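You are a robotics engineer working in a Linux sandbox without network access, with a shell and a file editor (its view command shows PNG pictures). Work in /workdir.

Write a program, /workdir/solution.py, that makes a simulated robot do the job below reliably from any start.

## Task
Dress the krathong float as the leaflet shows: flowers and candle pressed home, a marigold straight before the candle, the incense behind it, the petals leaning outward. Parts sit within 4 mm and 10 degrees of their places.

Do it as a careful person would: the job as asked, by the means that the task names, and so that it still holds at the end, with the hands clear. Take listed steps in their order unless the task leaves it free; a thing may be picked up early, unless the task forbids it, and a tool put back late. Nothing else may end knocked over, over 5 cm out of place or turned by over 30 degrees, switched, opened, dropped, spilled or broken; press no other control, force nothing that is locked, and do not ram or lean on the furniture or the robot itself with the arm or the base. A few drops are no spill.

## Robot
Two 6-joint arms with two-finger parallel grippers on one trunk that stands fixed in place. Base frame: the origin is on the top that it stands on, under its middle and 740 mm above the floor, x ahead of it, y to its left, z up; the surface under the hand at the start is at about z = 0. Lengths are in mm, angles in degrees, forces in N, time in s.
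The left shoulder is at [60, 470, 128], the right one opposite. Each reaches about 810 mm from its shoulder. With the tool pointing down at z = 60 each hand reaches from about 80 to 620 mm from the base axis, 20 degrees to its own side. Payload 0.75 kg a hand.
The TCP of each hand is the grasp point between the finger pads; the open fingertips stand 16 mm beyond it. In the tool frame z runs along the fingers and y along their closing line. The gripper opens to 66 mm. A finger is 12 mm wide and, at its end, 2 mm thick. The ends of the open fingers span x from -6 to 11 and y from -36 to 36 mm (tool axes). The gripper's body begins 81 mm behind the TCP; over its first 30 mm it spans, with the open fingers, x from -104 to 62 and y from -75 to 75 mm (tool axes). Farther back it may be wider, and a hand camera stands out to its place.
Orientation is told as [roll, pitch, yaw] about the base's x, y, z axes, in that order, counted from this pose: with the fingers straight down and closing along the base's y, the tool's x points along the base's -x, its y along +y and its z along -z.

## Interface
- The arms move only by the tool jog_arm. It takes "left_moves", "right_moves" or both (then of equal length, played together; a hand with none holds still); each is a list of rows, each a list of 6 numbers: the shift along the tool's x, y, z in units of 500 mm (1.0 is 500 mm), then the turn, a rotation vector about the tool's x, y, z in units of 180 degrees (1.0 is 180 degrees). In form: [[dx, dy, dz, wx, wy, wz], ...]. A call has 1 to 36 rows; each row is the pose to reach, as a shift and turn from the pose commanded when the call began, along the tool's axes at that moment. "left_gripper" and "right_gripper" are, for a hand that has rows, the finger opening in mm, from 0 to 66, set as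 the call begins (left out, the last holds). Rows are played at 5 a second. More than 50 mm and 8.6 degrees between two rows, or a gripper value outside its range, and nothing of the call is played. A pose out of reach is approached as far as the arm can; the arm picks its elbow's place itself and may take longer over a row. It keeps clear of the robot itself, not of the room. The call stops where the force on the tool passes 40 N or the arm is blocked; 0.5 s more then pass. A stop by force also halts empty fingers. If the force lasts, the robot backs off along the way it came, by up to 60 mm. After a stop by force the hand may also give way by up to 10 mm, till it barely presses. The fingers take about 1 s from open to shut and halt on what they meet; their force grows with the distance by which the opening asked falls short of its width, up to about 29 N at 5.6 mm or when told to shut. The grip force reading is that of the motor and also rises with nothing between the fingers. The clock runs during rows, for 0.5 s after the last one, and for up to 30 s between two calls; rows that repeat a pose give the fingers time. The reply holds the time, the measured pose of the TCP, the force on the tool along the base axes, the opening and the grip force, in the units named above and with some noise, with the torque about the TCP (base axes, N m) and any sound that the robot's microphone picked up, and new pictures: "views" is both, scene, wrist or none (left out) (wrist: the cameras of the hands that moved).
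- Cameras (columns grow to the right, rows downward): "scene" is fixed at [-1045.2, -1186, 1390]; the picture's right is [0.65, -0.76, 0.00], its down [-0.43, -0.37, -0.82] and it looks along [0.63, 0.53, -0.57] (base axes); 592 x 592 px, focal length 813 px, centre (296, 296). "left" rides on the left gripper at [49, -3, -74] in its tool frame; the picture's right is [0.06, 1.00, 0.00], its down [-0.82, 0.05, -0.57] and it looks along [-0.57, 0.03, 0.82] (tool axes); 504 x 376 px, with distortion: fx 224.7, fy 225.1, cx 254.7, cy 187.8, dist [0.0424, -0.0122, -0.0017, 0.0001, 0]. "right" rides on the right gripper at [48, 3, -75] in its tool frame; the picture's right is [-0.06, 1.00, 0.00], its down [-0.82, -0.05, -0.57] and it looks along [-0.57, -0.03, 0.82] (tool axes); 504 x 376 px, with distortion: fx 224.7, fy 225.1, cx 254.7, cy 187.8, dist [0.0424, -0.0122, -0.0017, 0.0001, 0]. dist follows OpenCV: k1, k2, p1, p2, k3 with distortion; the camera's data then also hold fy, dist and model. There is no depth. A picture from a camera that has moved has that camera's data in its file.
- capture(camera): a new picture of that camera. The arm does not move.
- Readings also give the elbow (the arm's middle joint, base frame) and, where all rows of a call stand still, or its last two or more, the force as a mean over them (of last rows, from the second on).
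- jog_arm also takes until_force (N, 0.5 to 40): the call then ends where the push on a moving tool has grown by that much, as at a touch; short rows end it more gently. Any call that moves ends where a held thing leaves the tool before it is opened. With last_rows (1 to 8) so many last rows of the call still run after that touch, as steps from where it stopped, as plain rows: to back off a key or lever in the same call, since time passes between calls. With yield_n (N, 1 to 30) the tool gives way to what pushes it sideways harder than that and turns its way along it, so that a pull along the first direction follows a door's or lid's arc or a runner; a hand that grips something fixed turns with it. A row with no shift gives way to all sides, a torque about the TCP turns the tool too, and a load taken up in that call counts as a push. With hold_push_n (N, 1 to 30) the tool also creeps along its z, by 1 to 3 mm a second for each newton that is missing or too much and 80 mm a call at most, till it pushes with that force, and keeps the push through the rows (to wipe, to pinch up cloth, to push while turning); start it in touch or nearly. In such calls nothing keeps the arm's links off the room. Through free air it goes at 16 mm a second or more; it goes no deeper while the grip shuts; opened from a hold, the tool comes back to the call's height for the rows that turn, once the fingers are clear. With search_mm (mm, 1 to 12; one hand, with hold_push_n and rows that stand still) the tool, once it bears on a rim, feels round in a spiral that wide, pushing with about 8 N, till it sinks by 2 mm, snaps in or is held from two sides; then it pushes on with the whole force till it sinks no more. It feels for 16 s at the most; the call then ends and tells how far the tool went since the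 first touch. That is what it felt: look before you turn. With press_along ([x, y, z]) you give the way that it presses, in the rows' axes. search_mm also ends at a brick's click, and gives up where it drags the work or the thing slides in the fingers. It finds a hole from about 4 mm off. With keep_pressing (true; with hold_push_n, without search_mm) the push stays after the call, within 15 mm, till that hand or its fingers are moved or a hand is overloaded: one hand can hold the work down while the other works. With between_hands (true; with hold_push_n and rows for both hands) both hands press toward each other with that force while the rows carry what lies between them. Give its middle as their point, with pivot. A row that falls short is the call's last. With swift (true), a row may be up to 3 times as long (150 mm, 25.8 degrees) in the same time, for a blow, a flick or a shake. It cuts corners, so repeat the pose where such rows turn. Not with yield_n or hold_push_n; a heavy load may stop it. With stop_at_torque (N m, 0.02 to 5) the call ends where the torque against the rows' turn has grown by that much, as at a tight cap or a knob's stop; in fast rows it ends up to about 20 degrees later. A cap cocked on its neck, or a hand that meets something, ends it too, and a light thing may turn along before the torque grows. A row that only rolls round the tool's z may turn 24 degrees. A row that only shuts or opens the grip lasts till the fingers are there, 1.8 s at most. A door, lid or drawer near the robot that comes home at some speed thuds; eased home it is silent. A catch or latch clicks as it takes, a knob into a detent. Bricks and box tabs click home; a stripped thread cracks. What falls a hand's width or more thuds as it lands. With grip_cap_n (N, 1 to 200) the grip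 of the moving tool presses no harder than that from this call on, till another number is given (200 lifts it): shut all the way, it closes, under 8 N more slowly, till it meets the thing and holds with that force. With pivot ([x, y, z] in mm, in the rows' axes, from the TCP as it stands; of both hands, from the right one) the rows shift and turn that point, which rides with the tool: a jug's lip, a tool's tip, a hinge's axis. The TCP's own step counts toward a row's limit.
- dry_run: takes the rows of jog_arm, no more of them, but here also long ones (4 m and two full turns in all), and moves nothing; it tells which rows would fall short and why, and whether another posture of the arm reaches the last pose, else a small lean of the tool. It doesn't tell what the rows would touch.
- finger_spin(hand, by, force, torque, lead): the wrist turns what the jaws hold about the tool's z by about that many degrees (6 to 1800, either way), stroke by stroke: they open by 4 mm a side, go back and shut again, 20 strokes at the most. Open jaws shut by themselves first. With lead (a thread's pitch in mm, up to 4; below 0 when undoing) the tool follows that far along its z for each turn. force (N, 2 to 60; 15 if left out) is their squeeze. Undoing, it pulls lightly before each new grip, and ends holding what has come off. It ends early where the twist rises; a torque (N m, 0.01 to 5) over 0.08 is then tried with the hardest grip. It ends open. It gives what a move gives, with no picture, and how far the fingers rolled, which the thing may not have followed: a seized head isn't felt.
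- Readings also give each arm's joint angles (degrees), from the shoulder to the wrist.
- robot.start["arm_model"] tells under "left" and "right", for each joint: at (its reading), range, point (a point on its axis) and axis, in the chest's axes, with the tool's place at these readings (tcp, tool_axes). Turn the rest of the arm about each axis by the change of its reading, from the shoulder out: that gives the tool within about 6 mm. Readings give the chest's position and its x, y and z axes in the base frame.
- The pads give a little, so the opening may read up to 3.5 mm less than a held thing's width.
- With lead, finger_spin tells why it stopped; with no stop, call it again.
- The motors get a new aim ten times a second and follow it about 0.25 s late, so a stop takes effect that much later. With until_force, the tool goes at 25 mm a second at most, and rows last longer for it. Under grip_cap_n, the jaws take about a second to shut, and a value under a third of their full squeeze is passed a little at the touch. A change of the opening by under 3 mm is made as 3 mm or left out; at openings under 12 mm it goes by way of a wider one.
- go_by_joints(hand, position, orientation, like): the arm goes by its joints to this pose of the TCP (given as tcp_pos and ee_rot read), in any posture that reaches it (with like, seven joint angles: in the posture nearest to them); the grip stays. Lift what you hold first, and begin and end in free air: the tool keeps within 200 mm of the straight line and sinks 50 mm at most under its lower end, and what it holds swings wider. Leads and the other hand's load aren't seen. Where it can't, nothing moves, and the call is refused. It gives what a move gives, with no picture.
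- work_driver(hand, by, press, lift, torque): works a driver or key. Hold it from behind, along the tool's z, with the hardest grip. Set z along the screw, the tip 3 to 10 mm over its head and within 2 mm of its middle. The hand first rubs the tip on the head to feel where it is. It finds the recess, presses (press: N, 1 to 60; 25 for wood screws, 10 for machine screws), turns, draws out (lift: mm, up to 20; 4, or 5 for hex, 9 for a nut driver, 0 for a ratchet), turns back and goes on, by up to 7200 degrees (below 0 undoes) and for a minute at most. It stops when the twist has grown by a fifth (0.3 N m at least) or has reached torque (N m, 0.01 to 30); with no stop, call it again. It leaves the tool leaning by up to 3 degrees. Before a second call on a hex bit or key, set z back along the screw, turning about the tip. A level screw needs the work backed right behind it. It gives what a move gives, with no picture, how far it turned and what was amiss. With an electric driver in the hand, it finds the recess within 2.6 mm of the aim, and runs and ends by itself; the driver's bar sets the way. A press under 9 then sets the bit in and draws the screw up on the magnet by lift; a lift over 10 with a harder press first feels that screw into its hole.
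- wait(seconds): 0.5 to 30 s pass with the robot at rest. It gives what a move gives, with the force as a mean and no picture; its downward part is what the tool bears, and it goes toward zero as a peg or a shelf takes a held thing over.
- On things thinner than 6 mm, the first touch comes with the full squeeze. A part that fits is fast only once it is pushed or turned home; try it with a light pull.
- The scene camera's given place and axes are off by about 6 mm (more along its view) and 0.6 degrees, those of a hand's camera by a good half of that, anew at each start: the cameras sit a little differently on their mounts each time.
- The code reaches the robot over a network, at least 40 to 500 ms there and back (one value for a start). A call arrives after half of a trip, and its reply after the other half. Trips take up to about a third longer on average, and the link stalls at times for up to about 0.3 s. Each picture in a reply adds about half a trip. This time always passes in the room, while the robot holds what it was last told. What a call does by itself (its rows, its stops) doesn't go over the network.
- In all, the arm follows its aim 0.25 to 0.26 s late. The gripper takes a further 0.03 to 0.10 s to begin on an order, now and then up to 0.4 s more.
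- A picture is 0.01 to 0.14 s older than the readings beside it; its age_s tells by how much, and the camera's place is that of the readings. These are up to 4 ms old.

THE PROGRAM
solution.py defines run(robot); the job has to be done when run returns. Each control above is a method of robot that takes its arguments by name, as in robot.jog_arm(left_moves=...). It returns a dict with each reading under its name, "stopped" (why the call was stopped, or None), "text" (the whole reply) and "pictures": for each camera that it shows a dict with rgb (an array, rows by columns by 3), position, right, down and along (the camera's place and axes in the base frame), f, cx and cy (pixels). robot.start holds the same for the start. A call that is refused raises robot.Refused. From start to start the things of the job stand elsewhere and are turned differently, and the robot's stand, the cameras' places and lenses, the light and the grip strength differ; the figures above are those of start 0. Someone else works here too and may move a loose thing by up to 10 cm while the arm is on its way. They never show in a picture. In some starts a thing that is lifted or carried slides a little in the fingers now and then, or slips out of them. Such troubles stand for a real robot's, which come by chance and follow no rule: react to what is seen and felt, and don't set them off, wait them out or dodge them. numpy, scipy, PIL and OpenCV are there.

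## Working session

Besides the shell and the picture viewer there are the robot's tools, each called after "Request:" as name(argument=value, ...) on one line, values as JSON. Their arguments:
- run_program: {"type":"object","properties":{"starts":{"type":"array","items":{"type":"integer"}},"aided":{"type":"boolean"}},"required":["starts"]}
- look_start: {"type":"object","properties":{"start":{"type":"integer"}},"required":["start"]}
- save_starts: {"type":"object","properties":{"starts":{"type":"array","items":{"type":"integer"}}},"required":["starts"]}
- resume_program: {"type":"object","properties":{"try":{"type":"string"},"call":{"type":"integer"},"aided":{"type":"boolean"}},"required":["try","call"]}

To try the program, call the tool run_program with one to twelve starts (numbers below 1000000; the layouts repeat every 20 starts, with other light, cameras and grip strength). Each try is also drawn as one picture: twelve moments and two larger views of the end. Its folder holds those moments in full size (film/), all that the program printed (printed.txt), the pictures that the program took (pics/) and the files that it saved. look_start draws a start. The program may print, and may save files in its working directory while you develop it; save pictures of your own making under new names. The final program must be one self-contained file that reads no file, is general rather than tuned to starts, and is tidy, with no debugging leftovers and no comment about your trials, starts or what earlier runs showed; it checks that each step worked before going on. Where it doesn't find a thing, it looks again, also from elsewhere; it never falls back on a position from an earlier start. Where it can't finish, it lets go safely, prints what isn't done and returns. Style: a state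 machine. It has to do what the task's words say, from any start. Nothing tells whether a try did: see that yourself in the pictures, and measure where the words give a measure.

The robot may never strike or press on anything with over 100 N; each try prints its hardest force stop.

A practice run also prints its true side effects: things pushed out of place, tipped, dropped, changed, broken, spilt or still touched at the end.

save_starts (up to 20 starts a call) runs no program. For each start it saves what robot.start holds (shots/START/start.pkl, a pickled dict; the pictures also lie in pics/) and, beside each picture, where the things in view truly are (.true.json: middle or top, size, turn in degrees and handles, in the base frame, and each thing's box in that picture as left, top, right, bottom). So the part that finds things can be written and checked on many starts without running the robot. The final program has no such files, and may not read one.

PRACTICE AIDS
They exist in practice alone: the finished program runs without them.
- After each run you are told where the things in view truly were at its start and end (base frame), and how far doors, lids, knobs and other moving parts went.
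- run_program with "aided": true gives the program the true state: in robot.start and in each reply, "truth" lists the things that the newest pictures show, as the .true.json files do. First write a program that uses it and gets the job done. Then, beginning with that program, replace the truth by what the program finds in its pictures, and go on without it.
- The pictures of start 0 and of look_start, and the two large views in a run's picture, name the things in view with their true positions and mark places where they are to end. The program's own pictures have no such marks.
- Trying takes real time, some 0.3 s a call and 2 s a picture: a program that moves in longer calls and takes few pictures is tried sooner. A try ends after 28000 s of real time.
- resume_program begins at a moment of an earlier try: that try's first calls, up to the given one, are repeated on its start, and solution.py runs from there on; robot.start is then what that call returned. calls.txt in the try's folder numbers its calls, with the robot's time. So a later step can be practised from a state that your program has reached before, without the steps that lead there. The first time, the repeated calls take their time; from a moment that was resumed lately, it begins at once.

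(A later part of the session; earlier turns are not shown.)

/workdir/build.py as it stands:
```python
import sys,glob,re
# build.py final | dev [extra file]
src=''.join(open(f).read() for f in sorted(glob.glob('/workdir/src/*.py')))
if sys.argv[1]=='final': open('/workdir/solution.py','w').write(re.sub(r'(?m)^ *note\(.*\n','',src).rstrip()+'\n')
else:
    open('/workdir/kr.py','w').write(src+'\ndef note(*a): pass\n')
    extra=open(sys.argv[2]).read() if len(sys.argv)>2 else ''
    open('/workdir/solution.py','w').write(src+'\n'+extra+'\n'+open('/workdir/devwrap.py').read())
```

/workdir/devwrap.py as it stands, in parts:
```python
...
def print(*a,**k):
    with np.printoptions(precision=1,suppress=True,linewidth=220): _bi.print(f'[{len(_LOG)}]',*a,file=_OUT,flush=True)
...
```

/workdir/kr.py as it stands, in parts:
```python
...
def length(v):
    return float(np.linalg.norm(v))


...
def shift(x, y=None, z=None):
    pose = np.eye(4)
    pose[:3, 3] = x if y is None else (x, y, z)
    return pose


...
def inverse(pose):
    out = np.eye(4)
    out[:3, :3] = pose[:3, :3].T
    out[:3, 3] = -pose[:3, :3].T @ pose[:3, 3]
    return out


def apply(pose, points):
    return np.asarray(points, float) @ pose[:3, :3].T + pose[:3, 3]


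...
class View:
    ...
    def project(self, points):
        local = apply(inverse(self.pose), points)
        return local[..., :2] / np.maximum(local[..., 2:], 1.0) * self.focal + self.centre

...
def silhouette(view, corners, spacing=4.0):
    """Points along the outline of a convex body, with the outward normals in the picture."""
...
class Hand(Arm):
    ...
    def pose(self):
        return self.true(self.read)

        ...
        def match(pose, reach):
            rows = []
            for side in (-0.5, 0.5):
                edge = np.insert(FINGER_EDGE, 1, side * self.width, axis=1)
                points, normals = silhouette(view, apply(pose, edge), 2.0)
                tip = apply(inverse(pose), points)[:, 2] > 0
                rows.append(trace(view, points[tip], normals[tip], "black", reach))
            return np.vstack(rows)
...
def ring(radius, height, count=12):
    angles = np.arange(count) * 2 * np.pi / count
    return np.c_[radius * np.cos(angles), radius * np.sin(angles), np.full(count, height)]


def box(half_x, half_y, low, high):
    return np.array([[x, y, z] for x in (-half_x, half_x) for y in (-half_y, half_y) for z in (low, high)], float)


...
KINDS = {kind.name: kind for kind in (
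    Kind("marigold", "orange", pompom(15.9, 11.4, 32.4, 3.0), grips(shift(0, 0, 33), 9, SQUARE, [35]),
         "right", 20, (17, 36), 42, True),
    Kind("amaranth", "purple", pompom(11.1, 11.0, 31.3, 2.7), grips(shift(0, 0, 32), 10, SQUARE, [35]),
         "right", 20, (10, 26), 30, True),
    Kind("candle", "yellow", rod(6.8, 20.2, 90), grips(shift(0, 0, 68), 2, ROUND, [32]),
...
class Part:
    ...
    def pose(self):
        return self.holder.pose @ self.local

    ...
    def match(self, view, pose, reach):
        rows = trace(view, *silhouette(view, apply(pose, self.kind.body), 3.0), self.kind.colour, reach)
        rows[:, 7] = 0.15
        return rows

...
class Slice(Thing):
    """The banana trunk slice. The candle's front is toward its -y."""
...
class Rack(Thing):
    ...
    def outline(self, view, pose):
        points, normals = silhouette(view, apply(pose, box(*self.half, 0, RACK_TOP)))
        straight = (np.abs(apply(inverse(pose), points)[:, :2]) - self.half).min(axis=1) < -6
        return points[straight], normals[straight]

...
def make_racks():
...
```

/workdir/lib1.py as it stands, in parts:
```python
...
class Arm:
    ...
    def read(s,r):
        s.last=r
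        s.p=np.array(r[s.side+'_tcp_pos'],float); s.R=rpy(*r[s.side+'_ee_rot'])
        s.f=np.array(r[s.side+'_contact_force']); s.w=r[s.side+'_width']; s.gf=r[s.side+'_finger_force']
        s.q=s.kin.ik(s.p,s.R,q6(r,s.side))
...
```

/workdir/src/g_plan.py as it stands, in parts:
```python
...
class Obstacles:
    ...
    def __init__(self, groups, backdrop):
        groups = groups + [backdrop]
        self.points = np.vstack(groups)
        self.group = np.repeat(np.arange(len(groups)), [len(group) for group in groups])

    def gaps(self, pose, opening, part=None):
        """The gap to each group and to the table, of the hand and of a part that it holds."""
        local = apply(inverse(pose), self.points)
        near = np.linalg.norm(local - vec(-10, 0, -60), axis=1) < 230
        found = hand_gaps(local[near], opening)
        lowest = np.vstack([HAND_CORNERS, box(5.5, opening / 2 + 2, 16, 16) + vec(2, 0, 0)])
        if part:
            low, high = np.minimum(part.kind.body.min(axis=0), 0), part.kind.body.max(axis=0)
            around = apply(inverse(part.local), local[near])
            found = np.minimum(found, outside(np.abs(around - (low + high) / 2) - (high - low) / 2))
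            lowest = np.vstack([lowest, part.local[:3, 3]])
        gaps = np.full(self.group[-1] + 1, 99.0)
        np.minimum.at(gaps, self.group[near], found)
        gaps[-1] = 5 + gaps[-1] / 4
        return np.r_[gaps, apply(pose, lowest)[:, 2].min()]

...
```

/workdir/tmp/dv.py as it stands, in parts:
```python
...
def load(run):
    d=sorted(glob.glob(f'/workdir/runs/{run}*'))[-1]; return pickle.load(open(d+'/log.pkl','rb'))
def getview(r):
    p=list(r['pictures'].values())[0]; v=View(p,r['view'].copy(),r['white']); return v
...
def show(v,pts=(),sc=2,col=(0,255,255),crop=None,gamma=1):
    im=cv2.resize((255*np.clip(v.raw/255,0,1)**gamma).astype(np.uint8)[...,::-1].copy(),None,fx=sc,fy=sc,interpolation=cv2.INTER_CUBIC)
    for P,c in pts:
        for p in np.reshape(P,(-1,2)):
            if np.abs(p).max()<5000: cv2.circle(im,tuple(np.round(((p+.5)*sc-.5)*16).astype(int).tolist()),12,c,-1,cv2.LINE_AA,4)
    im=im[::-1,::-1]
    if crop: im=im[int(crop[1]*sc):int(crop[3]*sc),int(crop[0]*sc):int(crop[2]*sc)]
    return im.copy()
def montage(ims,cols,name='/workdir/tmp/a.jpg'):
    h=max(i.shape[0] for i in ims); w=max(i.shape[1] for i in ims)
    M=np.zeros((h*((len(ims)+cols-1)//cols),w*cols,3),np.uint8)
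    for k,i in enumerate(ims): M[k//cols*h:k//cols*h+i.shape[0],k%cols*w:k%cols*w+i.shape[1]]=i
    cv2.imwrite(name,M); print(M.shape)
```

```bash
cd /workdir && python - <<'E'
f='src/g_plan.py'; s=open(f).read()
s=s.replace("self.points = np.vstack(groups)\n","self.points, self.count = np.vstack(groups), len(groups)\n").replace("np.full(self.group[-1] + 1, 99.0)","np.full(self.count, 99.0)")
open(f,'w').write(s)
E
python build.py dev; cd tmp; python fake.py 2>&1 | tail -30 | cut -c1-220
```

```text
0 [([255, 5], np.float64(0.0)), ([230, 95], np.float64(0.3))] pick [0.3, 0.2, 0.0, 0.0, 0.0] place [0.3, 0.4, 0.0, 0.1, 0.0] 8s sim631 pics149 
1 [([250, 15], np.float64(0.0))] pick [0.2, -1, -1, -1, -1] place [-1, -1, -1, -1, -1] 1s sim76 pics23 there is no clear way for the right hand
2 [([250, 15], np.float64(0.0)), ([230, 95], np.float64(0.3))] pick [0.3, 0.4, 0.0, 0.0, 0.2] place [0.3, 0.5, 0.0, 0.0, 0.0] 7s sim620 pics149 
3 [([240, 80], np.float64(0.4))] pick [0.3, 0.2, 0.0, 0.0, 0.2] place [0.3, 0.5, 0.0, 0.0, 0.2] 7s sim615 pics143 
4 [([225, 105], np.float64(0.2))] pick [0.3, 0.2, 0.0, 0.0, 0.2] place [0.3, 0.4, 0.0, np.float64(99.1), 0.0] 6s sim583 pics143 
5 [([235, 95], np.float64(0.3))] pick [0.3, 0.2, 0.0, 0.0, 0.2] place [0.3, 0.3, 0.0, 0.7, 0.0] 7s sim604 pics143 
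6 [([255, 5], np.float64(0.0)), ([235, 90], np.float64(0.5))] pick [0.3, 0.2, 0.0, 0.0, 0.1] place [0.3, 0.5, 0.0, 0.0, 0.0] 7s sim612 pics146 
7 [([250, 10], np.float64(0.0)), ([230, 110], np.float64(0.3))] pick [0.3, 0.3, 0.0, 0.0, 0.1] place [0.3, 0.6, 0.0, 0.0, 0.0] 7s sim638 pics146 
8 [([160, 55], np.float64(1.9))] pick [0.3, 0.3, 0.0, 0.0, 0.0] place [0.3, 1.1, 0.0, 0.2, 0.0] 4s sim449 pics103 there is no clear way for the left hand
9 [([235, 90], np.float64(0.3))] pick [0.3, 0.3, 0.0, 0.0, 0.1] place [0.3, 0.5, 0.0, 0.0, 0.0] 7s sim614 pics143 
10 [([165, 190], np.float64(0.5))] pick [0.3, 0.2, 0.0, 0.0, 0.7] place [0.3, 0.4, 0.0, 0.0, 0.1] 7s sim612 pics143 
11 [([300, -15], np.float64(0.0)), ([225, 110], np.float64(0.4))] pick [0.3, 0.2, 0.0, 0.0, 0.1] place [0.3, 0.6, 0.0, 0.0, 0.0] 7s sim628 pics146 
12 [([225, 50], np.float64(0.4)), ([225, 110], np.float64(0.4))] pick [0.3, 0.3, 0.0, 0.0, 0.1] place [0.3, 0.5, 0.0, 0.1, 0.0] 7s sim619 pics146 
13 [([290, -10], np.float64(0.0)), ([225, 110], np.float64(0.3))] pick [0.3, 0.3, 0.0, 0.0, 0.1] place [0.3, 0.5, 0.0, 0.2, 0.0] 7s sim618 pics146 
14 [([185, 50], np.float64(0.2)), ([225, 110], np.float64(0.3))] pick [0.3, 0.3, 0.0, 0.0, np.float64(98.8)] place [0.3, 0.7, 0.0, 0.0, 0.0] 7s sim611 pics146 
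15 [([225, 90], np.float64(0.0))] pick [0.3, 0.2, 0.0, 0.0, np.float64(97.6)] place [0.3, 0.4, 0.0, 0.0, 0.0] 6s sim590 pics143 
16 [([230, 110], np.float64(0.5))] pick [0.3, 0.2, 0.0, 0.0, 0.0] place [0.3, 0.6, 0.0, 0.0, 0.0] 6s sim602 pics143 
17 [([255, 5], np.float64(0.0)), ([230, 110], np.float64(0.3))] pick [0.3, 0.2, 0.0, 0.0, 0.6] place [0.3, 0.5, 0.0, 0.0, 0.0] 8s sim638 pics149 
18 [([230, 55], np.float64(0.1)), ([230, 110], np.float64(0.3))] pick [0.3, 0.2, 0.0, 0.0, np.float64(97.7)] place [0.3, 0.4, 0.0, 0.0, 0.0] 8s sim629 pics149 
19 [([250, 20], np.float64(0.1)), ([225, 110], np.float64(0.3))] pick [0.3, 0.2, 0.0, 0.0, 0.1] place [0.3, 0.5, 0.0, 0.0, 0.0] 9s sim634 pics146 
```

Request:
run_program(starts=[2], aided=true)

```text
start 2: the program ran to its end; ended at 1854 s after 1674 calls; force stops 1, the hardest at 45 N; side effects: krathong flower broken; krathong flower broken; krathong petal broken; picture: runs/015_start2/film.png
truly, at the start (base frame, mm): banana trunk slice middle [270.0, 68.0, 18.0], turned 80.0 degrees; folded leaf petal middle [181.0, 343.0, 50.0], turned -101.0 degrees; folded leaf petal middle [165.0, 254.0, 50.0], turned -101.0 degrees; folded leaf petal middle [239.0, 332.0, 50.0], turned -101.0 degrees; folded leaf petal middle [222.0, 243.0, 50.0], turned -101.0 degrees; folded leaf petal middle [296.0, 321.0, 50.0], turned -101.0 degrees; folded leaf petal middle [279.0, 233.0, 50.0], turned -101.0 degrees; folded leaf petal middle [353.0, 311.0, 50.0], turned -101.0 degrees; folded leaf petal middle [336.0, 222.0, 50.0], turned -101.0 degrees; incense stick middle [259.0, -296.0, 74.0], turned -67.0 degrees; incense stick middle [305.0, -277.0, 74.0], turned -67.0 degrees; incense stick middle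 [351.0, -257.0, 74.0], turned -67.0 degrees; marigold flower middle [258.0, -122.0, 28.0], turned -89.0 degrees; marigold flower middle [313.0, -121.0, 28.0], turned -89.0 degrees; globe amaranth flower middle [314.0, -176.0, 27.0], turned -89.0 degrees; marigold flower middle [368.0, -120.0, 28.0], turned -89.0 degrees
truly, at the end (base frame, mm): banana trunk slice middle [222.0, 96.0, 18.0], turned 70.0 degrees; folded leaf petal middle [189.0, 339.0, 50.0], turned -100.0 degrees; folded leaf petal middle [174.0, 250.0, 50.0], turned -100.0 degrees; folded leaf petal middle [246.0, 329.0, 50.0], turned -100.0 degrees; folded leaf petal middle [164.0, 31.0, 60.0], turned -42.0 degrees; folded leaf petal middle [304.0, 319.0, 40.0], turned -100.0 degrees; folded leaf petal middle [286.0, 37.0, 60.0], turned 48.0 degrees; folded leaf petal middle [360.0, 310.0, 50.0], turned -100.0 degrees; folded leaf petal middle [227.0, 9.0, 60.0], turned 3.0 degrees; incense stick middle [208.0, 101.0, 84.0], turned -57.0 degrees; incense stick middle [86.0, 143.0, 3.0], turned -27.0 degrees; incense stick middle [203.0, 80.0, 84.0], turned -20.0 degrees; marigold flower middle [240.0, 145.0, 38.0], turned 178.0 degrees; globe amaranth flower middle [245.0, 48.0, 37.0], turned 4.0 degrees; marigold flower middle [204.0, 46.0, 38.0], turned 84.0 degrees; globe amaranth flower middle [270.0, 118.0, 37.0], turned 105.0 degrees
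topped in row 1 (left hand): the force on the tool passed its limit at 45 N (the readings are from after the stop); the commanded pose is now the measured one
```

```bash
cd /workdir && wc -l runs/015_start2/notes.txt && grep -v "creep\|==\|trim" runs/015_start2/notes.txt | cut -c1-150 | head -75; tail -5 runs/015_start2/notes.txt | cut -c1-200
```

```text
2084 runs/015_start2/notes.txt
[15] offsets [ 0.   0.1  0.  -2.1  0.7 -0.3] mount [-0.4  4.4  1. ]
[36] offsets [ 0.  -0.   0.1 -2.5 -2.3 -0.6] mount [ 0.3 -0.5  2.5]
[44] station [250.  10.   0.] cost 0.06
[53] marigold pick cost 0.25 [ 269.5 -124.2    6. ] [  46.4   32.3   85.4   24.6   88.2 -139.9]
[55] moved [ 0.4 -2.3  0.   0.   0.  -0.1] shown 1.0
[58] width 23.8 [-1.2 -1.5  1.   0.1  0.   0.2]
[60] in hand [-1.6  0.1  0.2 -0.1  0.5  0. ] 10 23
[60] place cost 0.28 seat 0 [ 63.9  26.5  89.2  27.7  35.1 -46.2]
[62] in hand [-0.3  0.  -0.   0.  -0.  -0. ] 14 22
[64] in hand [-0.   0.   0.1 -0.   0.1 -0. ] 7 21
[64] off [ 0.4  1.3 13.9] turn [-0.2 -0.5  0.5]
[66] in hand [-0.   0.   0.1 -0.   0.   0. ] 17 26
[66] off [-0.9  0.2  6.3] turn [-0.4 -0.   0.8]
[68] BLOCKED [ 0.8  0.  10. ] 
[72] in hand [-0.2  0.1  0.1 -0.   0.1 -0. ] 10 19
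[72] off [ 0.9  0.7 16.1] turn [ 0.2 -0.6  0. ]
[74] in hand [-0.   0.1  0.3 -0.1  0.4 -0. ] 13 24
[74] off [-1.3  0.1  6.4] turn [-0.2 -0.2  0.3]
[76] sunk -18.9 [-0.8 -0.8  5.6] 30.2
[77] press 14 [-0.6 -1.6 -0.9 -1.  -2.4  1.9] [-1.3  2.8 13. ] False
[78] press 20 [-0.5 -2.9 -1.7 -1.6 -3.6  3. ] [ 1.7  8.7 19.5] False
[79] press 26 [-0.2 -3.6 -2.9 -2.1 -4.8  4.1] [-0.9  7.8 23.3] False
[80] press 32 [ 0.4 -6.1 -4.3 -2.9 -5.4  4.9] [-1.6  6.5 31.6] True
[84] after True 1.0
[84] marigold pick cost 0.26 [ 435.  -127.1    6. ] [ 53.3  24.4  99.2 -43.1  42.5  82.5]
[86] moved [-0.4  0.9  0.   0.   0.   0.7] shown 1.0
[89] width 23.2 [ 0.5  0.7 -1.4  0.3  0.3 -0.5]
[91] in hand [ 0.2  0.   0.1 -0.   0.  -0. ] 7 14
[91] place cost 0.37 seat 6 [ 75.6  39.   67.2 -35.1  80.  104.1]
[93] slice not tracked
[93] in hand [ 0.1  0.1  0.4 -0.2  0.4  0. ] 16 30
[95] in hand [-0.2  0.1  0.2 -0.1  0.2  0. ] 17 30
[95] off [ 0.1  0.3 14.6] turn [ 0.4 -0.  -0.6]
[97] in hand [-0.2  0.1  0.2 -0.1  0.2  0. ] 17 28
[97] off [-0.   0.5  4. ] turn [ 0.4  0.3 -0.8]
[99] sunk -20.02 [-1.6 -0.6  4.3] 30.4
[100] press 14 [-0.4 -0.9 -0.3  2.9  4.3 -2.9] [ 6.5 -0.2 17.3] False
[101] press 20 [-4.8 -0.7 -1.4  4.1  6.6 -4.1] [ 8.2  3.5 25.6] True
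[105] after False 0.97
[105] marigold pick cost 0.27 [ 324.6 -127.1    6. ] [ 66.9  15.8 113.5 -47.1  45.9  98.8]
[107] moved [-1.  -0.5  0.   0.   0.   0. ] shown 1.0
[110] width 22.9 [-0.4  1.4 -2.2  0.5 -0.4  0.5]
[112] in hand [ 0.9  0.1  0.4 -0.1  0.3  0. ] 16 22
[112] place cost 0.37 seat 2 [  61.7   44.1   58.2   32.    94.1 -117.9]
[115] in hand [-0.4  0.1  0.2 -0.1  0.2  0. ] 7 21
[117] in hand [-0.2  0.1  0.2 -0.2  0.3  0. ] 7 24
[117] off [ 0.9 -0.8 10.7] turn [-0.6 -0.1 -0.1]
[119] in hand [-0.2  0.1  0.3 -0.1  0.4  0. ] 9 20
[119] off [-0.5  0.2  7.9] turn [-0.2 -0.3  0.2]
[121] sunk -19.56 [-3.3 -6.9  7.3] 30.2
[122] press 14 [-1.1 -1.  -2.1 -0.9 -5.9  2.8] [-6.9 -2.2 18.4] True
[126] after False 0.99
[126] marigold pick cost 0.42 [ 378.6 -127.     6. ] [ 59.7  19.4 107.6 -45.9  43.3  90.8]
[129] moved [-0.2  0.8  0.   0.   0.  -0.3] shown 1.0
[132] width 23.5 [ 0.9 -0.3  1.5 -0.2 -0.5  0.2]
[134] in hand [ 0.5 -0.   0.3 -0.   0.3  0. ] 14 23
[134] place cost 0.12 seat 4 [  55.1   36.1   72.2   29.5   92.6 -126.8]
[137] slice not tracked
[137] in hand [-0.  -0.   0.3  0.   0.3 -0. ] 9 17
[139] slice not tracked
[139] in hand [-0.2 -0.1  0.6  0.1  0.2 -0. ] 33 55
[139] off [ 0.4  1.3 13.3] turn [ 0.3 -0.2 -0.1]
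[141] slice not tracked
[141] in hand [ 0.   0.1  0.1 -0.1 -0.3 -0. ] 43 56
[141] off [-0.7 -0.8  4.2] turn [-0.2  0.4  0.1]
[143] sunk -19.64 [2.7 2.  7.1] 30.7
[144] press 14 [-1.5 -0.4 -1.6 -1.  -5.1  3.4] [-7.3  0.6 17.1] False
[145] press 20 [ 1.1 -1.9 -4.8 -1.9 -7.8  4.8] [-10.8  -1.6  24.5] True
[149] after True 1.0
[149] amaranth pick cost 0.23 [ 378.6 -181.3    6. ] [ 52.1  39.8  71.6 -20.9  96.9 144.6]
[152] moved [-0.5 -0.6  0.   0.   0.  -0.6] shown 1.0
[155] width 14.5 [-0.6 -2.2 -2.  -0.9  0.  -0.5]
[157] in hand [ 0.2 -0.   0.3  0.   0.1 -0. ] 7 13
[157] place cost 0.8 seat 7 [ 55.   30.2  83.5  38.7  51.1 -76.6]
[160] slice not tracked
    ~~~~~~~~~^^^^^^^^^^^^^^^^^^^^^^^^^^^^^^^^^^^^^^^^^^^^^
  File "solution.py", line 177, in send
    raise Trouble(f"the {self.side} arm stopped: {self.reply['stopped'] or 'out of reach'}")
<run_path>.Trouble: the left arm stopped: stopped in row 1 (left hand): the force on the tool passed its limit at 45 N (the readings are from after the stop); the commanded pose is now the measured on
```

View /workdir/runs/015_start2/film.png

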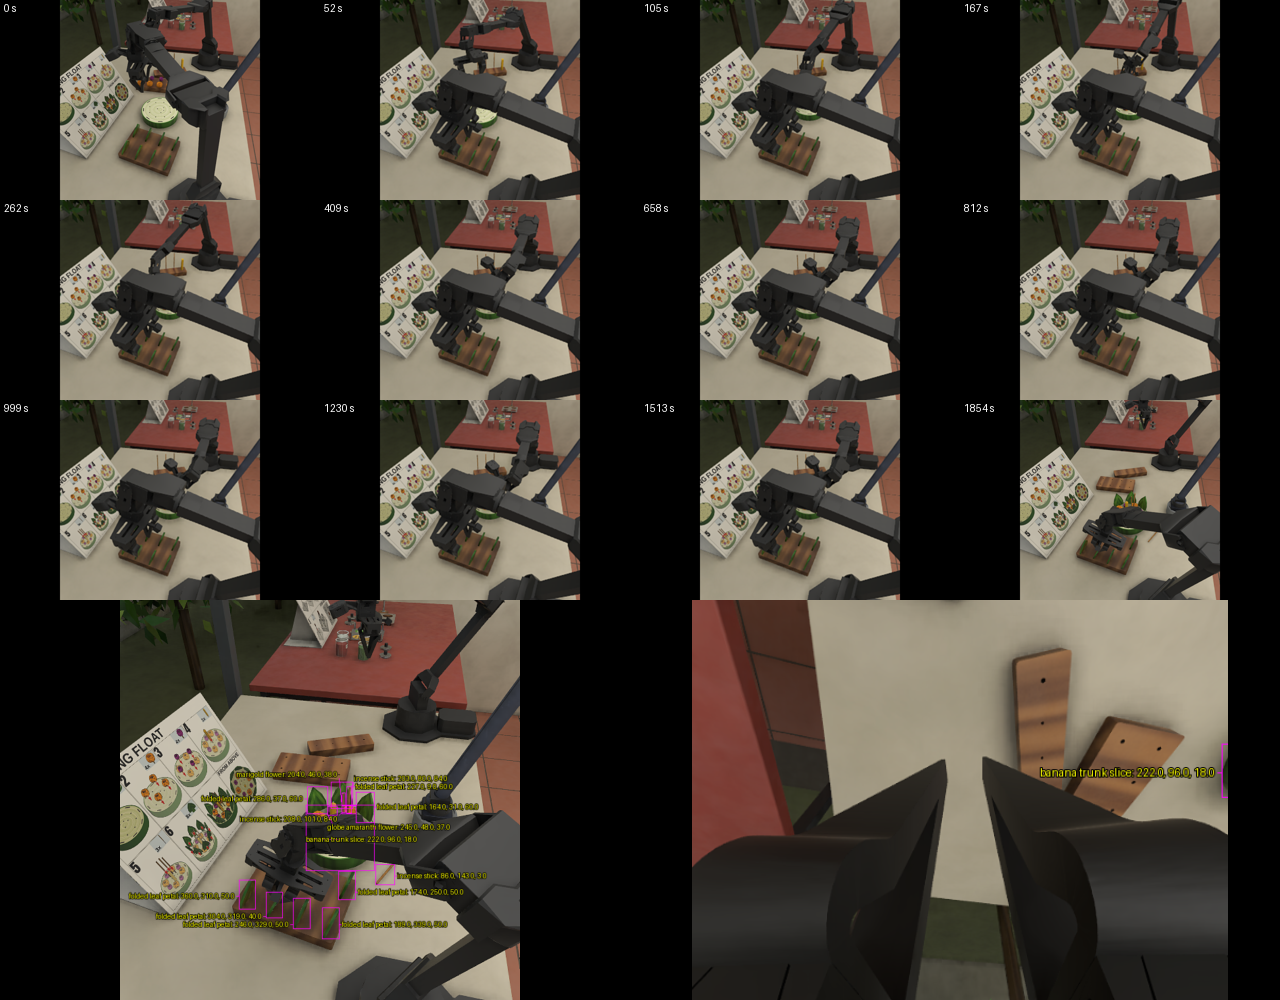

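```bash
cd /workdir && cat > tmp/sm.py <<'E'
import sys,glob,re
for run in sys.argv[1:]:
  for d in sorted(glob.glob(f'/workdir/runs/{run}*')):
    cur=None; out=[]
    for l in open(d+'/notes.txt'):
        m=re.match(r'\[(\d+)\] (\w+) pick cost',l)
        if m: cur=dict(n=m[1],k=m[2][:4],b=0,nt=0,pr='',sunk='',tr=''); out.append(cur)
        if cur is None: continue
        if 'BLOCKED' in l: cur['b']+=1
        if 'not tracked' in l: cur['nt']+=1
        if '] sunk' in l: cur['sunk']=l.split()[2][:5]
        if '] press' in l: cur['pr']=l.split()[2]+('' if 'True' in l else '?')
        if 'TROUBLE' in l: cur['tr']+=' !'+l.split('TROUBLE')[1].strip()[:60]
    print(d[-11:],' | '.join(f"{c['k']}@{c['n']}"+(f" b{c['b']}" if c['b'] else '')+(f" nt{c['nt']}" if c['nt'] else '')+f" {c['sunk']} {c['pr']}".rstrip()+c['tr'] for c in out))
E
python tmp/sm.py 015; grep -v "creep\|==\|trim" runs/015_start2/notes.txt | grep -A200 "petal pick" | grep -v "in hand\|width\|cost" | cut -c1-110 | grep -v "^ " | head -40
```

```text
/015_start2 mari@53 b1 -18.9 32 | mari@84 nt1 -20.0 20 | mari@105 -19.5 14 | mari@126 nt3 -19.6 20 | amar@149 nt2 -18.5 14 | amar@171 b1 nt5 -18.3 14 | amar@200 b1 nt5 -18.9 14 | amar@228 -19.3 14 | cand@248 b144 nt155 -18.3 14 | ince@1420 b3 nt2 -11.7 | ince@1463 b6 nt4 -7.08 | ince@1530 nt1 -21.7 | peta@1561 b3 nt2 -19.4 | peta@1605 b1 -15.9 | peta@1634 b2 nt1 -19.6 | peta@1669 nt1
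[1563] moved [-1.3  2.9  0.  -0.   0.   0.2] shown 0.97
[1573] off [-0.1 -0.5 11.3] turn [-0.1  0.2 -0.8]
[1575] slice not tracked
[1575] off [-0.5 -0.6  4.6] turn [-0.5  0.1 -1.1]
[1577] BLOCKED [ 2.7 -7.2 11.7] 
[1581] off [ 0.7  0.  15.3] turn [-0.5  0.   0.6]
[1583] slice not tracked
[1583] off [ 0.8 -1.5  5.7] turn [-0.9  0.1  0.5]
[1585] BLOCKED [ 2.5 -7.2 14.2] 
[1589] off [ 0.8 -2.2 13.8] turn [-0.2 -0.1 -0.2]
[1591] off [-0.2  3.1  1.8] turn [ 1.2 -0.3  0.5]
[1593] BLOCKED [ 2.5 -6.7 10.9] 
[1597] off [-0.7 -1.9 16.3] turn [-0.3 -0.2  0.1]
[1599] off [-0.6 -0.4  3.6] turn [-0.3 -0.5 -0.7]
[1601] sunk -19.42 [ 0.9 -3.7  6.3] 4.6
[1605] after True 0.8
[1608] moved [ 1.   4.7  0.   0.  -0.  -0.1] shown 0.96
[1618] off [-1.   0.2 14. ] turn [ 0.8  0.3 -0.2]
[1620] off [-0.1 -0.3  4.9] turn [ 0.2 -0.3 -0.7]
[1622] BLOCKED [ 2.7 -6.9 14.6] 
[1626] off [-0.2 -2.8 18.6] turn [-0.8 -0.6  0.4]
[1628] off [-0.4  2.3  4. ] turn [ 0.6 -0.3  0.3]
[1630] sunk -15.92 [ 2.7 -5.  11.2] 4.9
[1634] after False 0.31
[1636] moved [-0.4 -4.6  0.  -0.  -0.  -0.3] shown 0.89
[1645] slice not tracked
[1645] off [ 0.7 -1.5 13. ] turn [-0.2  0.2 -0.3]
[1647] off [-0.1  1.2  5.5] turn [-0.1  0.2 -0.1]
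[1649] BLOCKED [-1.  -3.4 13. ] 
[1653] off [ 0.3 -0.1 15.9] turn [-0.4 -0.   0.4]
[1655] off [ 0.2 -1.2  6.6] turn [-0.6  0.   0.9]
[1657] BLOCKED [-1.  -2.3 15.1] 
[1661] off [ 0.1  0.7 16.9] turn [-0.3  0.  -0. ]
[1663] off [-0.3 -0.4  4.7] turn [-0.5 -0.   0.5]
[1665] sunk -19.68 [-0.6 -1.8  6. ] 4.6
[1669] after False 0.56
[1671] rack not tracked
[1671] moved [0. 0. 0. 0. 0. 0.] shown 0.68
[1674] Traceback (most recent call last):
<run_path>.Trouble: the left arm stopped: stopped in row 1 (left hand): the force on the tool passed its limit
```

```bash
cd /workdir/tmp && cat > hd.py <<'E'
from dv import *
L=load(sys.argv[1])
for i,r in enumerate(L):
    h=[l for l in r.get('text','').split('\n') if 'heard' in l]
    if h or r.get('stopped'): print(i+1,r['tag'],h,(r.get('stopped') or '')[:70])
E
python hd.py 015; python - <<'E'
from dv import *
L=load('015')
print([k for k in L[58].keys()]); 
keys=set(); 
for r in L:
    for t in r.get('truth',[]): keys|=set(t.keys())
print(keys)
F=[(i+1,r['tag'],length(r['right_contact_force'])) for i,r in enumerate(L) if 'right_contact_force' in r and length(r['right_contact_force'])>20]
print([(a,b[:10],round(c)) for a,b,c in F][:40])
print([(i+1,round(r['right_finger_force'])) for i,r in enumerate(L[:270]) if r.get('right_finger_force',0)>21.5])
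E
cat ../runs/015_start2/printed.txt | tail -5 | cut -c1-300; ls ../runs/015_start2
```

```text
80 bear<press ['heard: snap'] 
101 bear<press ['heard: snap'] 
122 bear<press ['heard: snap'] 
145 bear<press ['heard: snap'] 
167 bear<press ['heard: snap'] 
196 bear<press ['heard: snap'] 
224 bear<press ['heard: snap'] 
244 bear<press ['heard: snap'] 
1416 bear<press ['heard: snap'] 
1528 grip<release ['heard: thud'] 
1674 grip<pick [] stopped in row 1 (left hand): the force on the tool passed its limit a
['stopped', 'text', 'clock', 'left_tcp_pos', 'left_ee_rot', 'left_contact_force', 'left_ft_torque', 'left_width', 'left_finger_force', 'left_joint angles', 'left_elbow', 'right_tcp_pos', 'right_ee_rot', 'right_contact_force', 'right_ft_torque', 'right_width', 'right_finger_force', 'right_joint angles', 'right_elbow', "right joints allow a turn about the tool's z of", 'chest position', 'chest axes', 'truth', 'pictures', 'call', 'kw', 'tag', 'cpu']
{'name', 'yaw', 'size', 'tilt', 'foot_top_z', 'centre'}
[(48, 'bear<draw_', 20), (49, 'bear<draw_', 24), (78, 'bear<press', 21), (79, 'bear<press', 25), (80, 'bear<press', 32), (101, 'bear<press', 27), (145, 'bear<press', 27), (1416, 'bear<press', 22)]
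[(76, 22), (122, 22), (123, 22), (138, 28), (142, 22), (143, 22), (144, 22), (182, 24), (225, 23), (238, 25)]
topped in row 1 (left hand): the force on the tool passed its limit at 45 N (the readings are from after the stop); the commanded pose is now the measured one


calls.txt
film
film.png
log.pkl
notes.txt
pics
printed.txt
solution.py
start.pkl
```

```bash
cd /workdir && echo "def run(robot): pass" > solution.py && sed -n '146,149p;246,249p' runs/015_start2/calls.txt | cut -c1-120
```

```text
146 222.0 s jog_arm
147 223.4 s jog_arm
148 224.9 s jog_arm
149 225.0 s capture
246 371.5 s jog_arm
247 373.0 s jog_arm
248 373.1 s capture
249 377.3 s jog_arm
```

Request:
resume_program(try="015_start2", call=148, aided=true)

```text
start 2: the program ran to its end; ended at 225 s after 0 calls; force stops 0; side effects: none; picture: runs/016_start2/film.png
truly, at the start (base frame, mm): banana trunk slice middle [270.0, 68.0, 18.0], turned 80.0 degrees; folded leaf petal middle [181.0, 343.0, 50.0], turned -101.0 degrees; folded leaf petal middle [165.0, 254.0, 50.0], turned -101.0 degrees; folded leaf petal middle [239.0, 332.0, 50.0], turned -101.0 degrees; folded leaf petal middle [222.0, 243.0, 50.0], turned -101.0 degrees; folded leaf petal middle [296.0, 321.0, 50.0], turned -101.0 degrees; folded leaf petal middle [279.0, 233.0, 50.0], turned -101.0 degrees; folded leaf petal middle [353.0, 311.0, 50.0], turned -101.0 degrees; folded leaf petal middle [336.0, 222.0, 50.0], turned -101.0 degrees; incense stick middle [259.0, -296.0, 74.0], turned -67.0 degrees; incense stick middle [305.0, -277.0, 74.0], turned -67.0 degrees; incense stick middle [351.0, -257.0, 74.0], turned -67.0 degrees; marigold flower middle [258.0, -122.0, 28.0], turned -89.0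 degrees; marigold flower middle [313.0, -121.0, 28.0], turned -89.0 degrees; globe amaranth flower middle [314.0, -176.0, 27.0], turned -89.0 degrees; marigold flower middle [368.0, -120.0, 28.0], turned -89.0 degrees
truly, at the end (base frame, mm): banana trunk slice middle [236.0, 9.0, 18.0], turned 79.0 degrees; folded leaf petal middle [181.0, 343.0, 50.0], turned -101.0 degrees; folded leaf petal middle [165.0, 254.0, 50.0], turned -101.0 degrees; folded leaf petal middle [239.0, 332.0, 50.0], turned -101.0 degrees; folded leaf petal middle [222.0, 243.0, 50.0], turned -101.0 degrees; folded leaf petal middle [296.0, 321.0, 50.0], turned -101.0 degrees; folded leaf petal middle [279.0, 233.0, 50.0], turned -101.0 degrees; folded leaf petal middle [353.0, 311.0, 50.0], turned -101.0 degrees; folded leaf petal middle [336.0, 222.0, 50.0], turned -101.0 degrees; incense stick middle [259.0, -296.0, 74.0], turned -67.0 degrees; incense stick middle [305.0, -277.0, 74.0], turned -67.0 degrees; marigold flower middle [246.0, 61.0, 38.0], turned -173.0 degrees; marigold flower middle [184.0, 19.0, 38.0], turned 90.0 degrees; marigold flower middle [226.0, -43.0, 38.0], turned 93.0 degrees; marigold flower middle [288.0, -1.0, 38.0], turned -112.0 degrees; globe amaranth flower middle [423.0, -175.0, 27.0], turned -89.0 degrees
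```

Request:
resume_program(try="015_start2", call=247, aided=true)

```text
start 2: the program ran to its end; ended at 373 s after 0 calls; force stops 0; side effects: krathong flower broken; krathong flower broken; krathong flower broken; picture: runs/017_start2/film.png
truly, at the start (base frame, mm): banana trunk slice middle [270.0, 68.0, 18.0], turned 80.0 degrees; folded leaf petal middle [181.0, 343.0, 50.0], turned -101.0 degrees; folded leaf petal middle [165.0, 254.0, 50.0], turned -101.0 degrees; folded leaf petal middle [239.0, 332.0, 50.0], turned -101.0 degrees; folded leaf petal middle [222.0, 243.0, 50.0], turned -101.0 degrees; folded leaf petal middle [296.0, 321.0, 50.0], turned -101.0 degrees; folded leaf petal middle [279.0, 233.0, 50.0], turned -101.0 degrees; folded leaf petal middle [353.0, 311.0, 50.0], turned -101.0 degrees; folded leaf petal middle [336.0, 222.0, 50.0], turned -101.0 degrees; incense stick middle [259.0, -296.0, 74.0], turned -67.0 degrees; incense stick middle [305.0, -277.0, 74.0], turned -67.0 degrees; incense stick middle [351.0, -257.0, 74.0], turned -67.0 degrees; marigold flower middle [258.0, -122.0, 28.0], turned -89.0 degrees; marigold flower middle [313.0, -121.0, 28.0], turned -89.0 degrees; globe amaranth flower middle [314.0, -176.0, 27.0], turned -89.0 degrees; marigold flower middle [368.0, -120.0, 28.0], turned -89.0 degrees
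truly, at the end (base frame, mm): banana trunk slice middle [203.0, -18.0, 18.0], turned 79.0 degrees; folded leaf petal middle [181.0, 343.0, 50.0], turned -101.0 degrees; folded leaf petal middle [165.0, 254.0, 50.0], turned -101.0 degrees; folded leaf petal middle [239.0, 332.0, 50.0], turned -101.0 degrees; folded leaf petal middle [222.0, 243.0, 50.0], turned -101.0 degrees; folded leaf petal middle [296.0, 321.0, 50.0], turned -101.0 degrees; folded leaf petal middle [279.0, 233.0, 50.0], turned -101.0 degrees; folded leaf petal middle [353.0, 311.0, 50.0], turned -101.0 degrees; incense stick middle [259.0, -296.0, 74.0], turned -67.0 degrees; incense stick middle [305.0, -277.0, 74.0], turned -67.0 degrees; incense stick middle [351.0, -257.0, 74.0], turned -67.0 degrees; marigold flower middle [214.0, 34.0, 38.0], turned -174.0 degrees; globe amaranth flower middle [227.0, -67.0, 45.0], turned -43.0 degrees; marigold flower middle [152.0, -8.0, 38.0], turned 89.0 degrees; globe amaranth flower middle [174.0, 26.0, 37.0], turned 57.0 degrees; marigold flower middle [193.0, -70.0, 38.0], turned 92.0 degrees
```

```bash
cd /workdir/tmp && cat > ov.py <<'E'
# ov.py RUN cols scale crop|- idx...   (call numbers as in notes) overlays slice seats + held part
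from dv import *
L=load(sys.argv[1]); cols=int(sys.argv[2]); sc=float(sys.argv[3]); crop=None if sys.argv[4]=='-' else [int(x) for x in sys.argv[4].split(',')]; ims=[]
for a in sys.argv[5:]:
    plain=a.endswith('p'); n=int(a.rstrip('p')); r=L[n-1]; v=getview(r); P=[]
    if not plain:
        S=r['things'][0]
        if S is not None:
            P+=[(v.project(apply(S@s.pose,np.zeros((1,3)))),(0,0,255)) for s in Slice().seats]+[(v.project(apply(S,ring(86.5,36,90))),(0,0,255))]
        for R,F in zip(make_racks(),r['things'][1:]):
            if F is not None and apply(inverse(v.pose@shift(0,0,10)),apply(F,box(*R.half,0,26)))[:,2].min()>0: P.append((v.project(R.outline(v,F)[0]),(255,0,255)))
        if 'part' in r:
            F=v.pose@inverse(r['mount'])@r['part'][1]; P+=[(v.project(silhouette(v,apply(F,KINDS[r['part'][0]].body),6)[0]),(255,255,0)),(v.project(F[:3,3]),(255,0,0))]
    im=show(v,P,sc,crop=crop); cv2.putText(im,str(n),(4,16),0,.55,(0,255,0),1); ims.append(im)
montage(ims,cols)
E
grep -n "^\[2[5-7][0-9]\]" ../runs/015_start2/notes.txt | grep -v "creep\|==" | cut -d: -f2 | cut -c1-130 | head -24; python ov.py 015 3 1 - 93 139 177 260 262 266
```

```text
[250] stick rack [ 289.3 -291.1] 21.9 trim [-0.8 -0.1 -0. ] n 74 doubt [1.04, 1.84, 1.74, 0.61, 0.57, 0.49]
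[250] moved [-3.5 -2.1  0.   0.   0.  -0.3] shown 1.0
[253] width 12.8 [ 0.7  0.7 -0.5 -0.2 -0.2  0.2]
[255] in hand [-0.8 -0.   0.2  0.3  0.6 -0.2] 84 87
[255] place cost 0.01 seat 8 [ 78.4  40.3  58.2 -30.5  93.9 113.1]
[257] slice [248.   -0.5] 78.5 trim [ 0.9 -0.2 -0.1] n 53 doubt [0.81, 0.72, 0.67, 0.44, 0.49, 1.41]
[257] in hand [-0.1 -0.1 -0.3 -0.3  0.8  0.1] 62 65
[259] slice [248.1  -0.8] 78.5 trim [ 1.  -0.2 -0.1] n 52 doubt [0.47, 0.42, 0.44, 0.24, 0.25, 1.31]
[259] in hand [-0.4  0.  -0.2 -0.1  0.4  0. ] 55 62
[259] off [-0.6 -1.1 11.8] turn [-0.2  0.3 -0. ]
[261] slice [248.1  -0.9] 78.6 trim [ 0.7 -0.1 -0.2] n 56 doubt [0.28, 0.27, 0.25, 0.16, 0.17, 0.15]
[261] in hand [-0.1  0.1  0.1  0.   0.2 -0. ] 55 62
[261] off [ 0.3 -0.4  6.4] turn [ 0.2  0.3 -0.1]
[263] BLOCKED [-1.6  4.4 14.2] 
[267] slice [247.8  -1. ] 78.5 trim [ 1.4 -0.1 -0.2] n 54 doubt [0.5, 0.45, 0.5, 0.24, 0.25, 1.33]
[267] in hand [ 0.   0.1  0.2  0.6  0.1 -0.2] 60 66
[267] off [ 0.2  0.3 17.4] turn [-0.3  0.2  0.2]
[269] slice [248.3  -0.8] 78.6 trim [ 0.8 -0.1 -0.2] n 57 doubt [0.32, 0.29, 0.27, 0.19, 0.19, 0.16]
[269] in hand [-0.2  0.1 -0.1  0.1  0.1 -0. ] 58 70
[269] off [0.  0.7 6. ] turn [-0.3  0.3  0. ]
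[271] BLOCKED [-1.7  2.8 13.3] 
[275] slice [248.1  -0.9] 78.4 trim [ 0.9 -0.2 -0.2] n 51 doubt [0.45, 0.4, 0.43, 0.22, 0.23, 1.3]
[275] in hand [-0.   0.1  0.1  0.4  0.1 -0.1] 56 63
[275] off [ 0.8  0.6 12.7] turn [0.1 0.2 0.1]Traceback (most recent call last):
  File "/workdir/tmp/ov.py", line 5, in <module>
    plain=a.endswith('p'); n=int(a.rstrip('p')); r=L[n-1]; v=getview(r); P=[]
                                                             ~~~~~~~^^^
  File "/workdir/tmp/dv.py", line 8, in getview
    p=list(r['pictures'].values())[0]; v=View(p,r['view'].copy(),r['white']); return v
      ~~~~~~~~~~~~~~~~~~~~~~~~~~~~^^^
IndexError: list index out of range
```

```bash
cd /workdir/tmp && sed -i "s/n=int(a.rstrip('p')); r=L\[n-1\]/n=max(k+1 for k in range(int(a.rstrip('p'))) if 'view' in L[k]); r=L[n-1]/" ov.py && grep "^\[\(1[5-9][0-9]\|2[0-4][0-9]\)\]" ../runs/015_start2/notes.txt | grep "BLOCK\|press\|sunk\|width" | cut -c1-110; python ov.py 015 3 1 - 93 139 185 259 261 263
```

```text
[155] width 14.5 [-0.6 -2.2 -2.  -0.9  0.  -0.5]
[165] == press
[166] sunk -18.59 [-0.4 -3.3  7.5] 18.6
[167] press 14 [ 0.3 -4.1 -2.3 -2.1 -4.2  2.8] [-3.6  2.  14.2] True
[177] width 13.3 [-0.3 -0.3 -0.4 -0.5  0.1 -0.3]
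[187] BLOCKED [ 0.4 -0.8  9.9] 
[194] == press
[195] sunk -18.36 [-0.8 -0.5  6.7] 15.9
[196] press 14 [-1.  -2.5 -1.1 -0.2  1.3 -1.2] [ 1.2  4.4 10.6] True
[205] width 14.5 [-0.4 -0.7  0.9 -0.8 -0.3 -0.1]
[215] BLOCKED [-0.6 -0.6 10.2] 
[222] == press
[223] sunk -18.97 [-2.3 -4.1  8.6] 17.7
[224] press 14 [-3.2 -2.8 -1.6  1.8  3.5 -3.1] [ 4.   1.6 16.5] True
[233] width 12.2 [-0.7  0.7 -2.5 -0.6  0.2 -0.1]
[242] == press
[243] sunk -19.39 [-2.7 -2.   7.7] 15.4
[244] press 14 [-2.8 -2.  -0.8  1.4  3.4 -2.9] [ 3.5  2.9 13.9] True
(752, 1512, 3)
```

View /workdir/tmp/a.jpg

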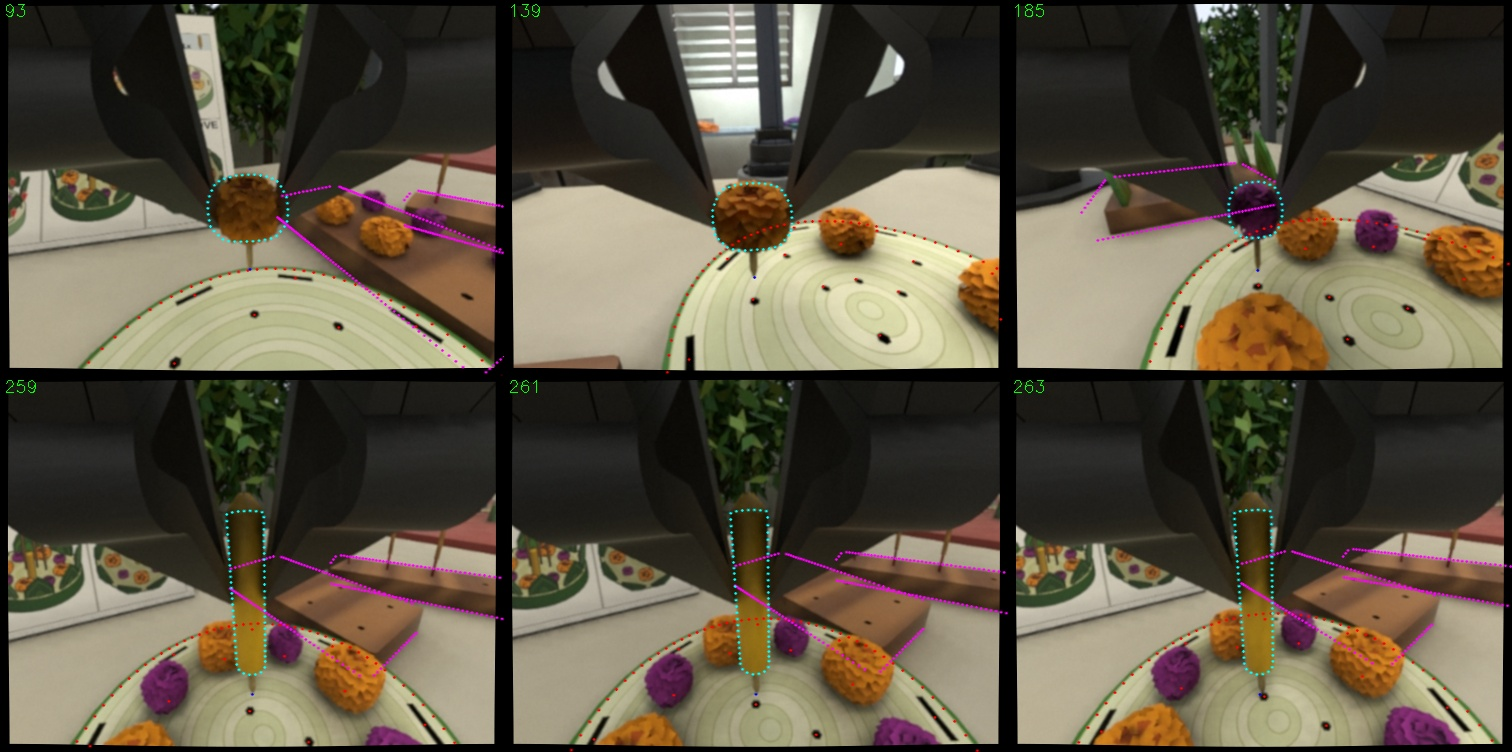

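```bash
cd /workdir/tmp && cat > tipz.py <<'E'
# tipz.py RUN cols idx... : zoom on the held part's point
from dv import *
L=load(sys.argv[1]); ims=[]; R=int(sys.argv[3]) ; sc=int(240/R/2)
for a in sys.argv[4:]:
    n=max(k+1 for k in range(int(a)) if 'view' in L[k]); r=L[n-1]; v=getview(r)
    F=v.pose@inverse(r['mount'])@r['part'][1]; c=v.project(F[:3,3]); x,y=(v.size-1-c).astype(int)
    im=show(v,[(c,(255,0,0))],sc,crop=(x-R,y-R,x+R,y+R)); cv2.putText(im,f"{n} {r['part'][0][:4]}",(4,14),0,.45,(0,0,255),1); ims.append(im)
montage(ims,int(sys.argv[2]))
E
grep "^\[\(14[2-9][0-9]\|15[0-5][0-9]\)\]" ../runs/015_start2/notes.txt | grep "BLOCK\|sunk\|off\|after" | cut -c1-60 | tr '\n' ' ' | sed 's/turn[^]]*]//g' | cut -c1-1500; python tipz.py 015 6 24 66 68 74 97 185 187 261 263 269 271 277 279 1434 1436 1440 1442 1552 1554
```

```text
[1420] after False 0.99 [1431] off [ 1.1 -0.3 12.3]  [1433] off [ 1.  -0.1  7.1]  [1435] BLOCKED [ 1.6  5.4 11.6]  [1439] off [ 0.1  1.9 15.5]  [1441] off [-1.1 -0.4  7.1]  [1443] BLOCKED [ 2.5  6.2 11.5]  [1447] off [ 2.1 -1.4 15.3]  [1449] off [-2.5 -2.2  4.5]  [1451] BLOCKED [2.1 3.9 7.1]  [1455] off [ 1.9  0.6 14.9]  [1457] off [-1.5 -0.4  7. ]  [1459] sunk -11.75 [-1.1 -2.  14.2] 4.1 [1463] after False 0.52 [1474] off [-1.2  0.9 15.3]  [1476] off [ 2.8 -0.4  6.5]  [1478] BLOCKED [ 0.8  5.  11.8]  [1482] off [ 0.6  0.7 15.1]  [1484] off [-0.3 -1.5  7.5]  [1486] BLOCKED [ 2.   5.1 11.3]  [1490] off [-0.7  1.9 17.1]  [1492] off [-1.1 -2.4  4.6]  [1494] BLOCKED [1.2 4.7 9.9]  [1498] off [ 0.8  1.2 15.4]  [1500] off [-1. -3.  6.]  [1502] BLOCKED [0.9 2.7 7.8]  [1506] off [-0.4 -4.  13.8]  [1508] off [-2.2 -0.1  5.1]  [1510] BLOCKED [1.2 4.2 8. ]  [1514] off [-0.3  2.1 16.5]  [1516] off [-1.4 -2.7  4.9]  [1518] BLOCKED [1.7 4.8 8.2]  [1522] off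 [-2.1 -1.  15.4]  [1524] off [-0.8 -3.2  3.9]  [1526] sunk -7.08 [ 2.6  5.2 13.6] 3.8 [1530] after False 0.05 [1541] off [ 2.6 -0.5 17.2]  [1543] off [-0.5  0.4  3.9]  [1545] sunk -21.77 [0.3 1.7 4.9] 4.1 [1549] after False 0.76 Traceback (most recent call last):
  File "/workdir/tmp/tipz.py", line 6, in <module>
    F=v.pose@inverse(r['mount'])@r['part'][1]; c=v.project(F[:3,3]); x,y=(v.size-1-c).astype(int)
                                 ~^^^^^^^^
KeyError: 'part'
```

View /workdir/tmp/a.jpg

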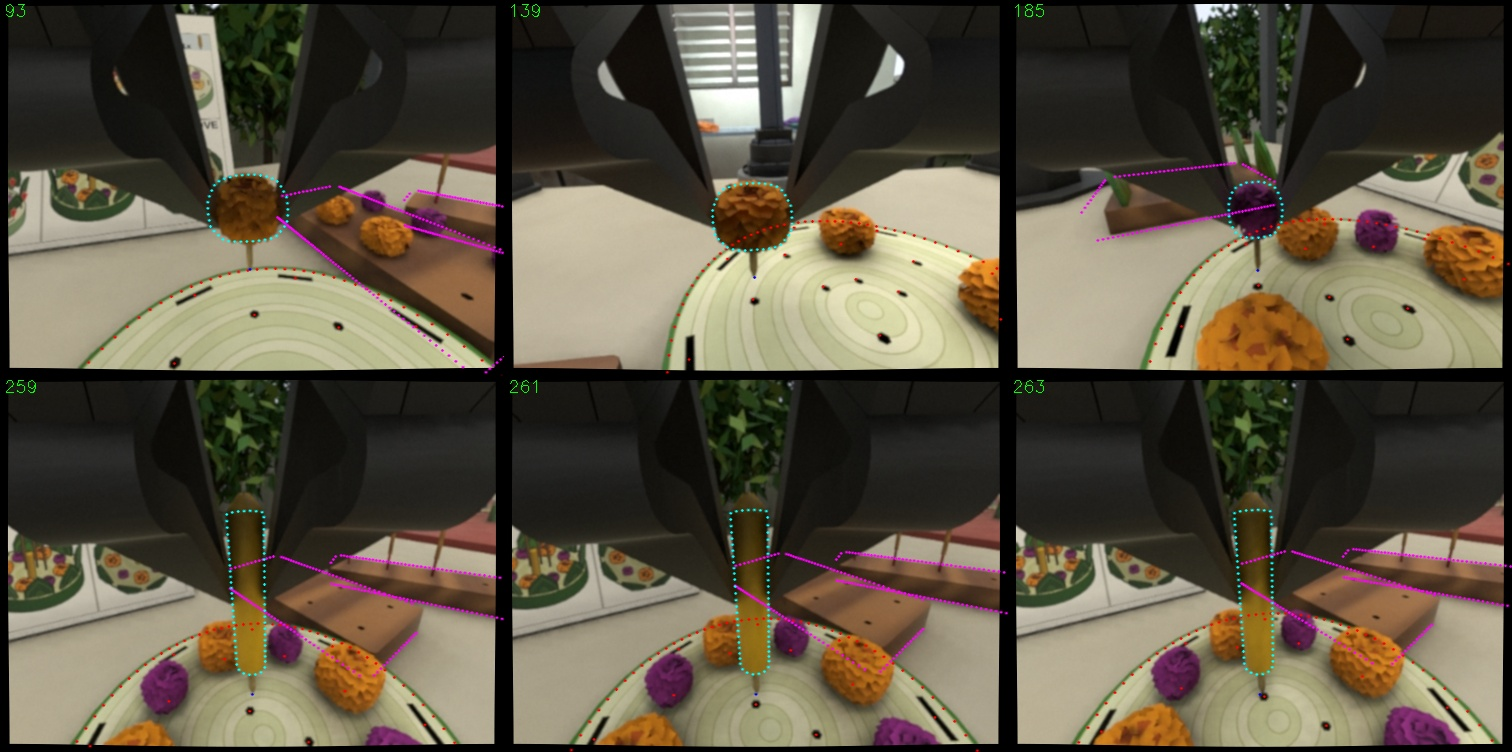

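```bash
cd /workdir/tmp && python tipz.py 015 6 20 66 68 74 97 185 187 261 263 269 271 277 279 1433 1435 1441 1443 1457 1543
```

```text
(720, 1440, 3)
```

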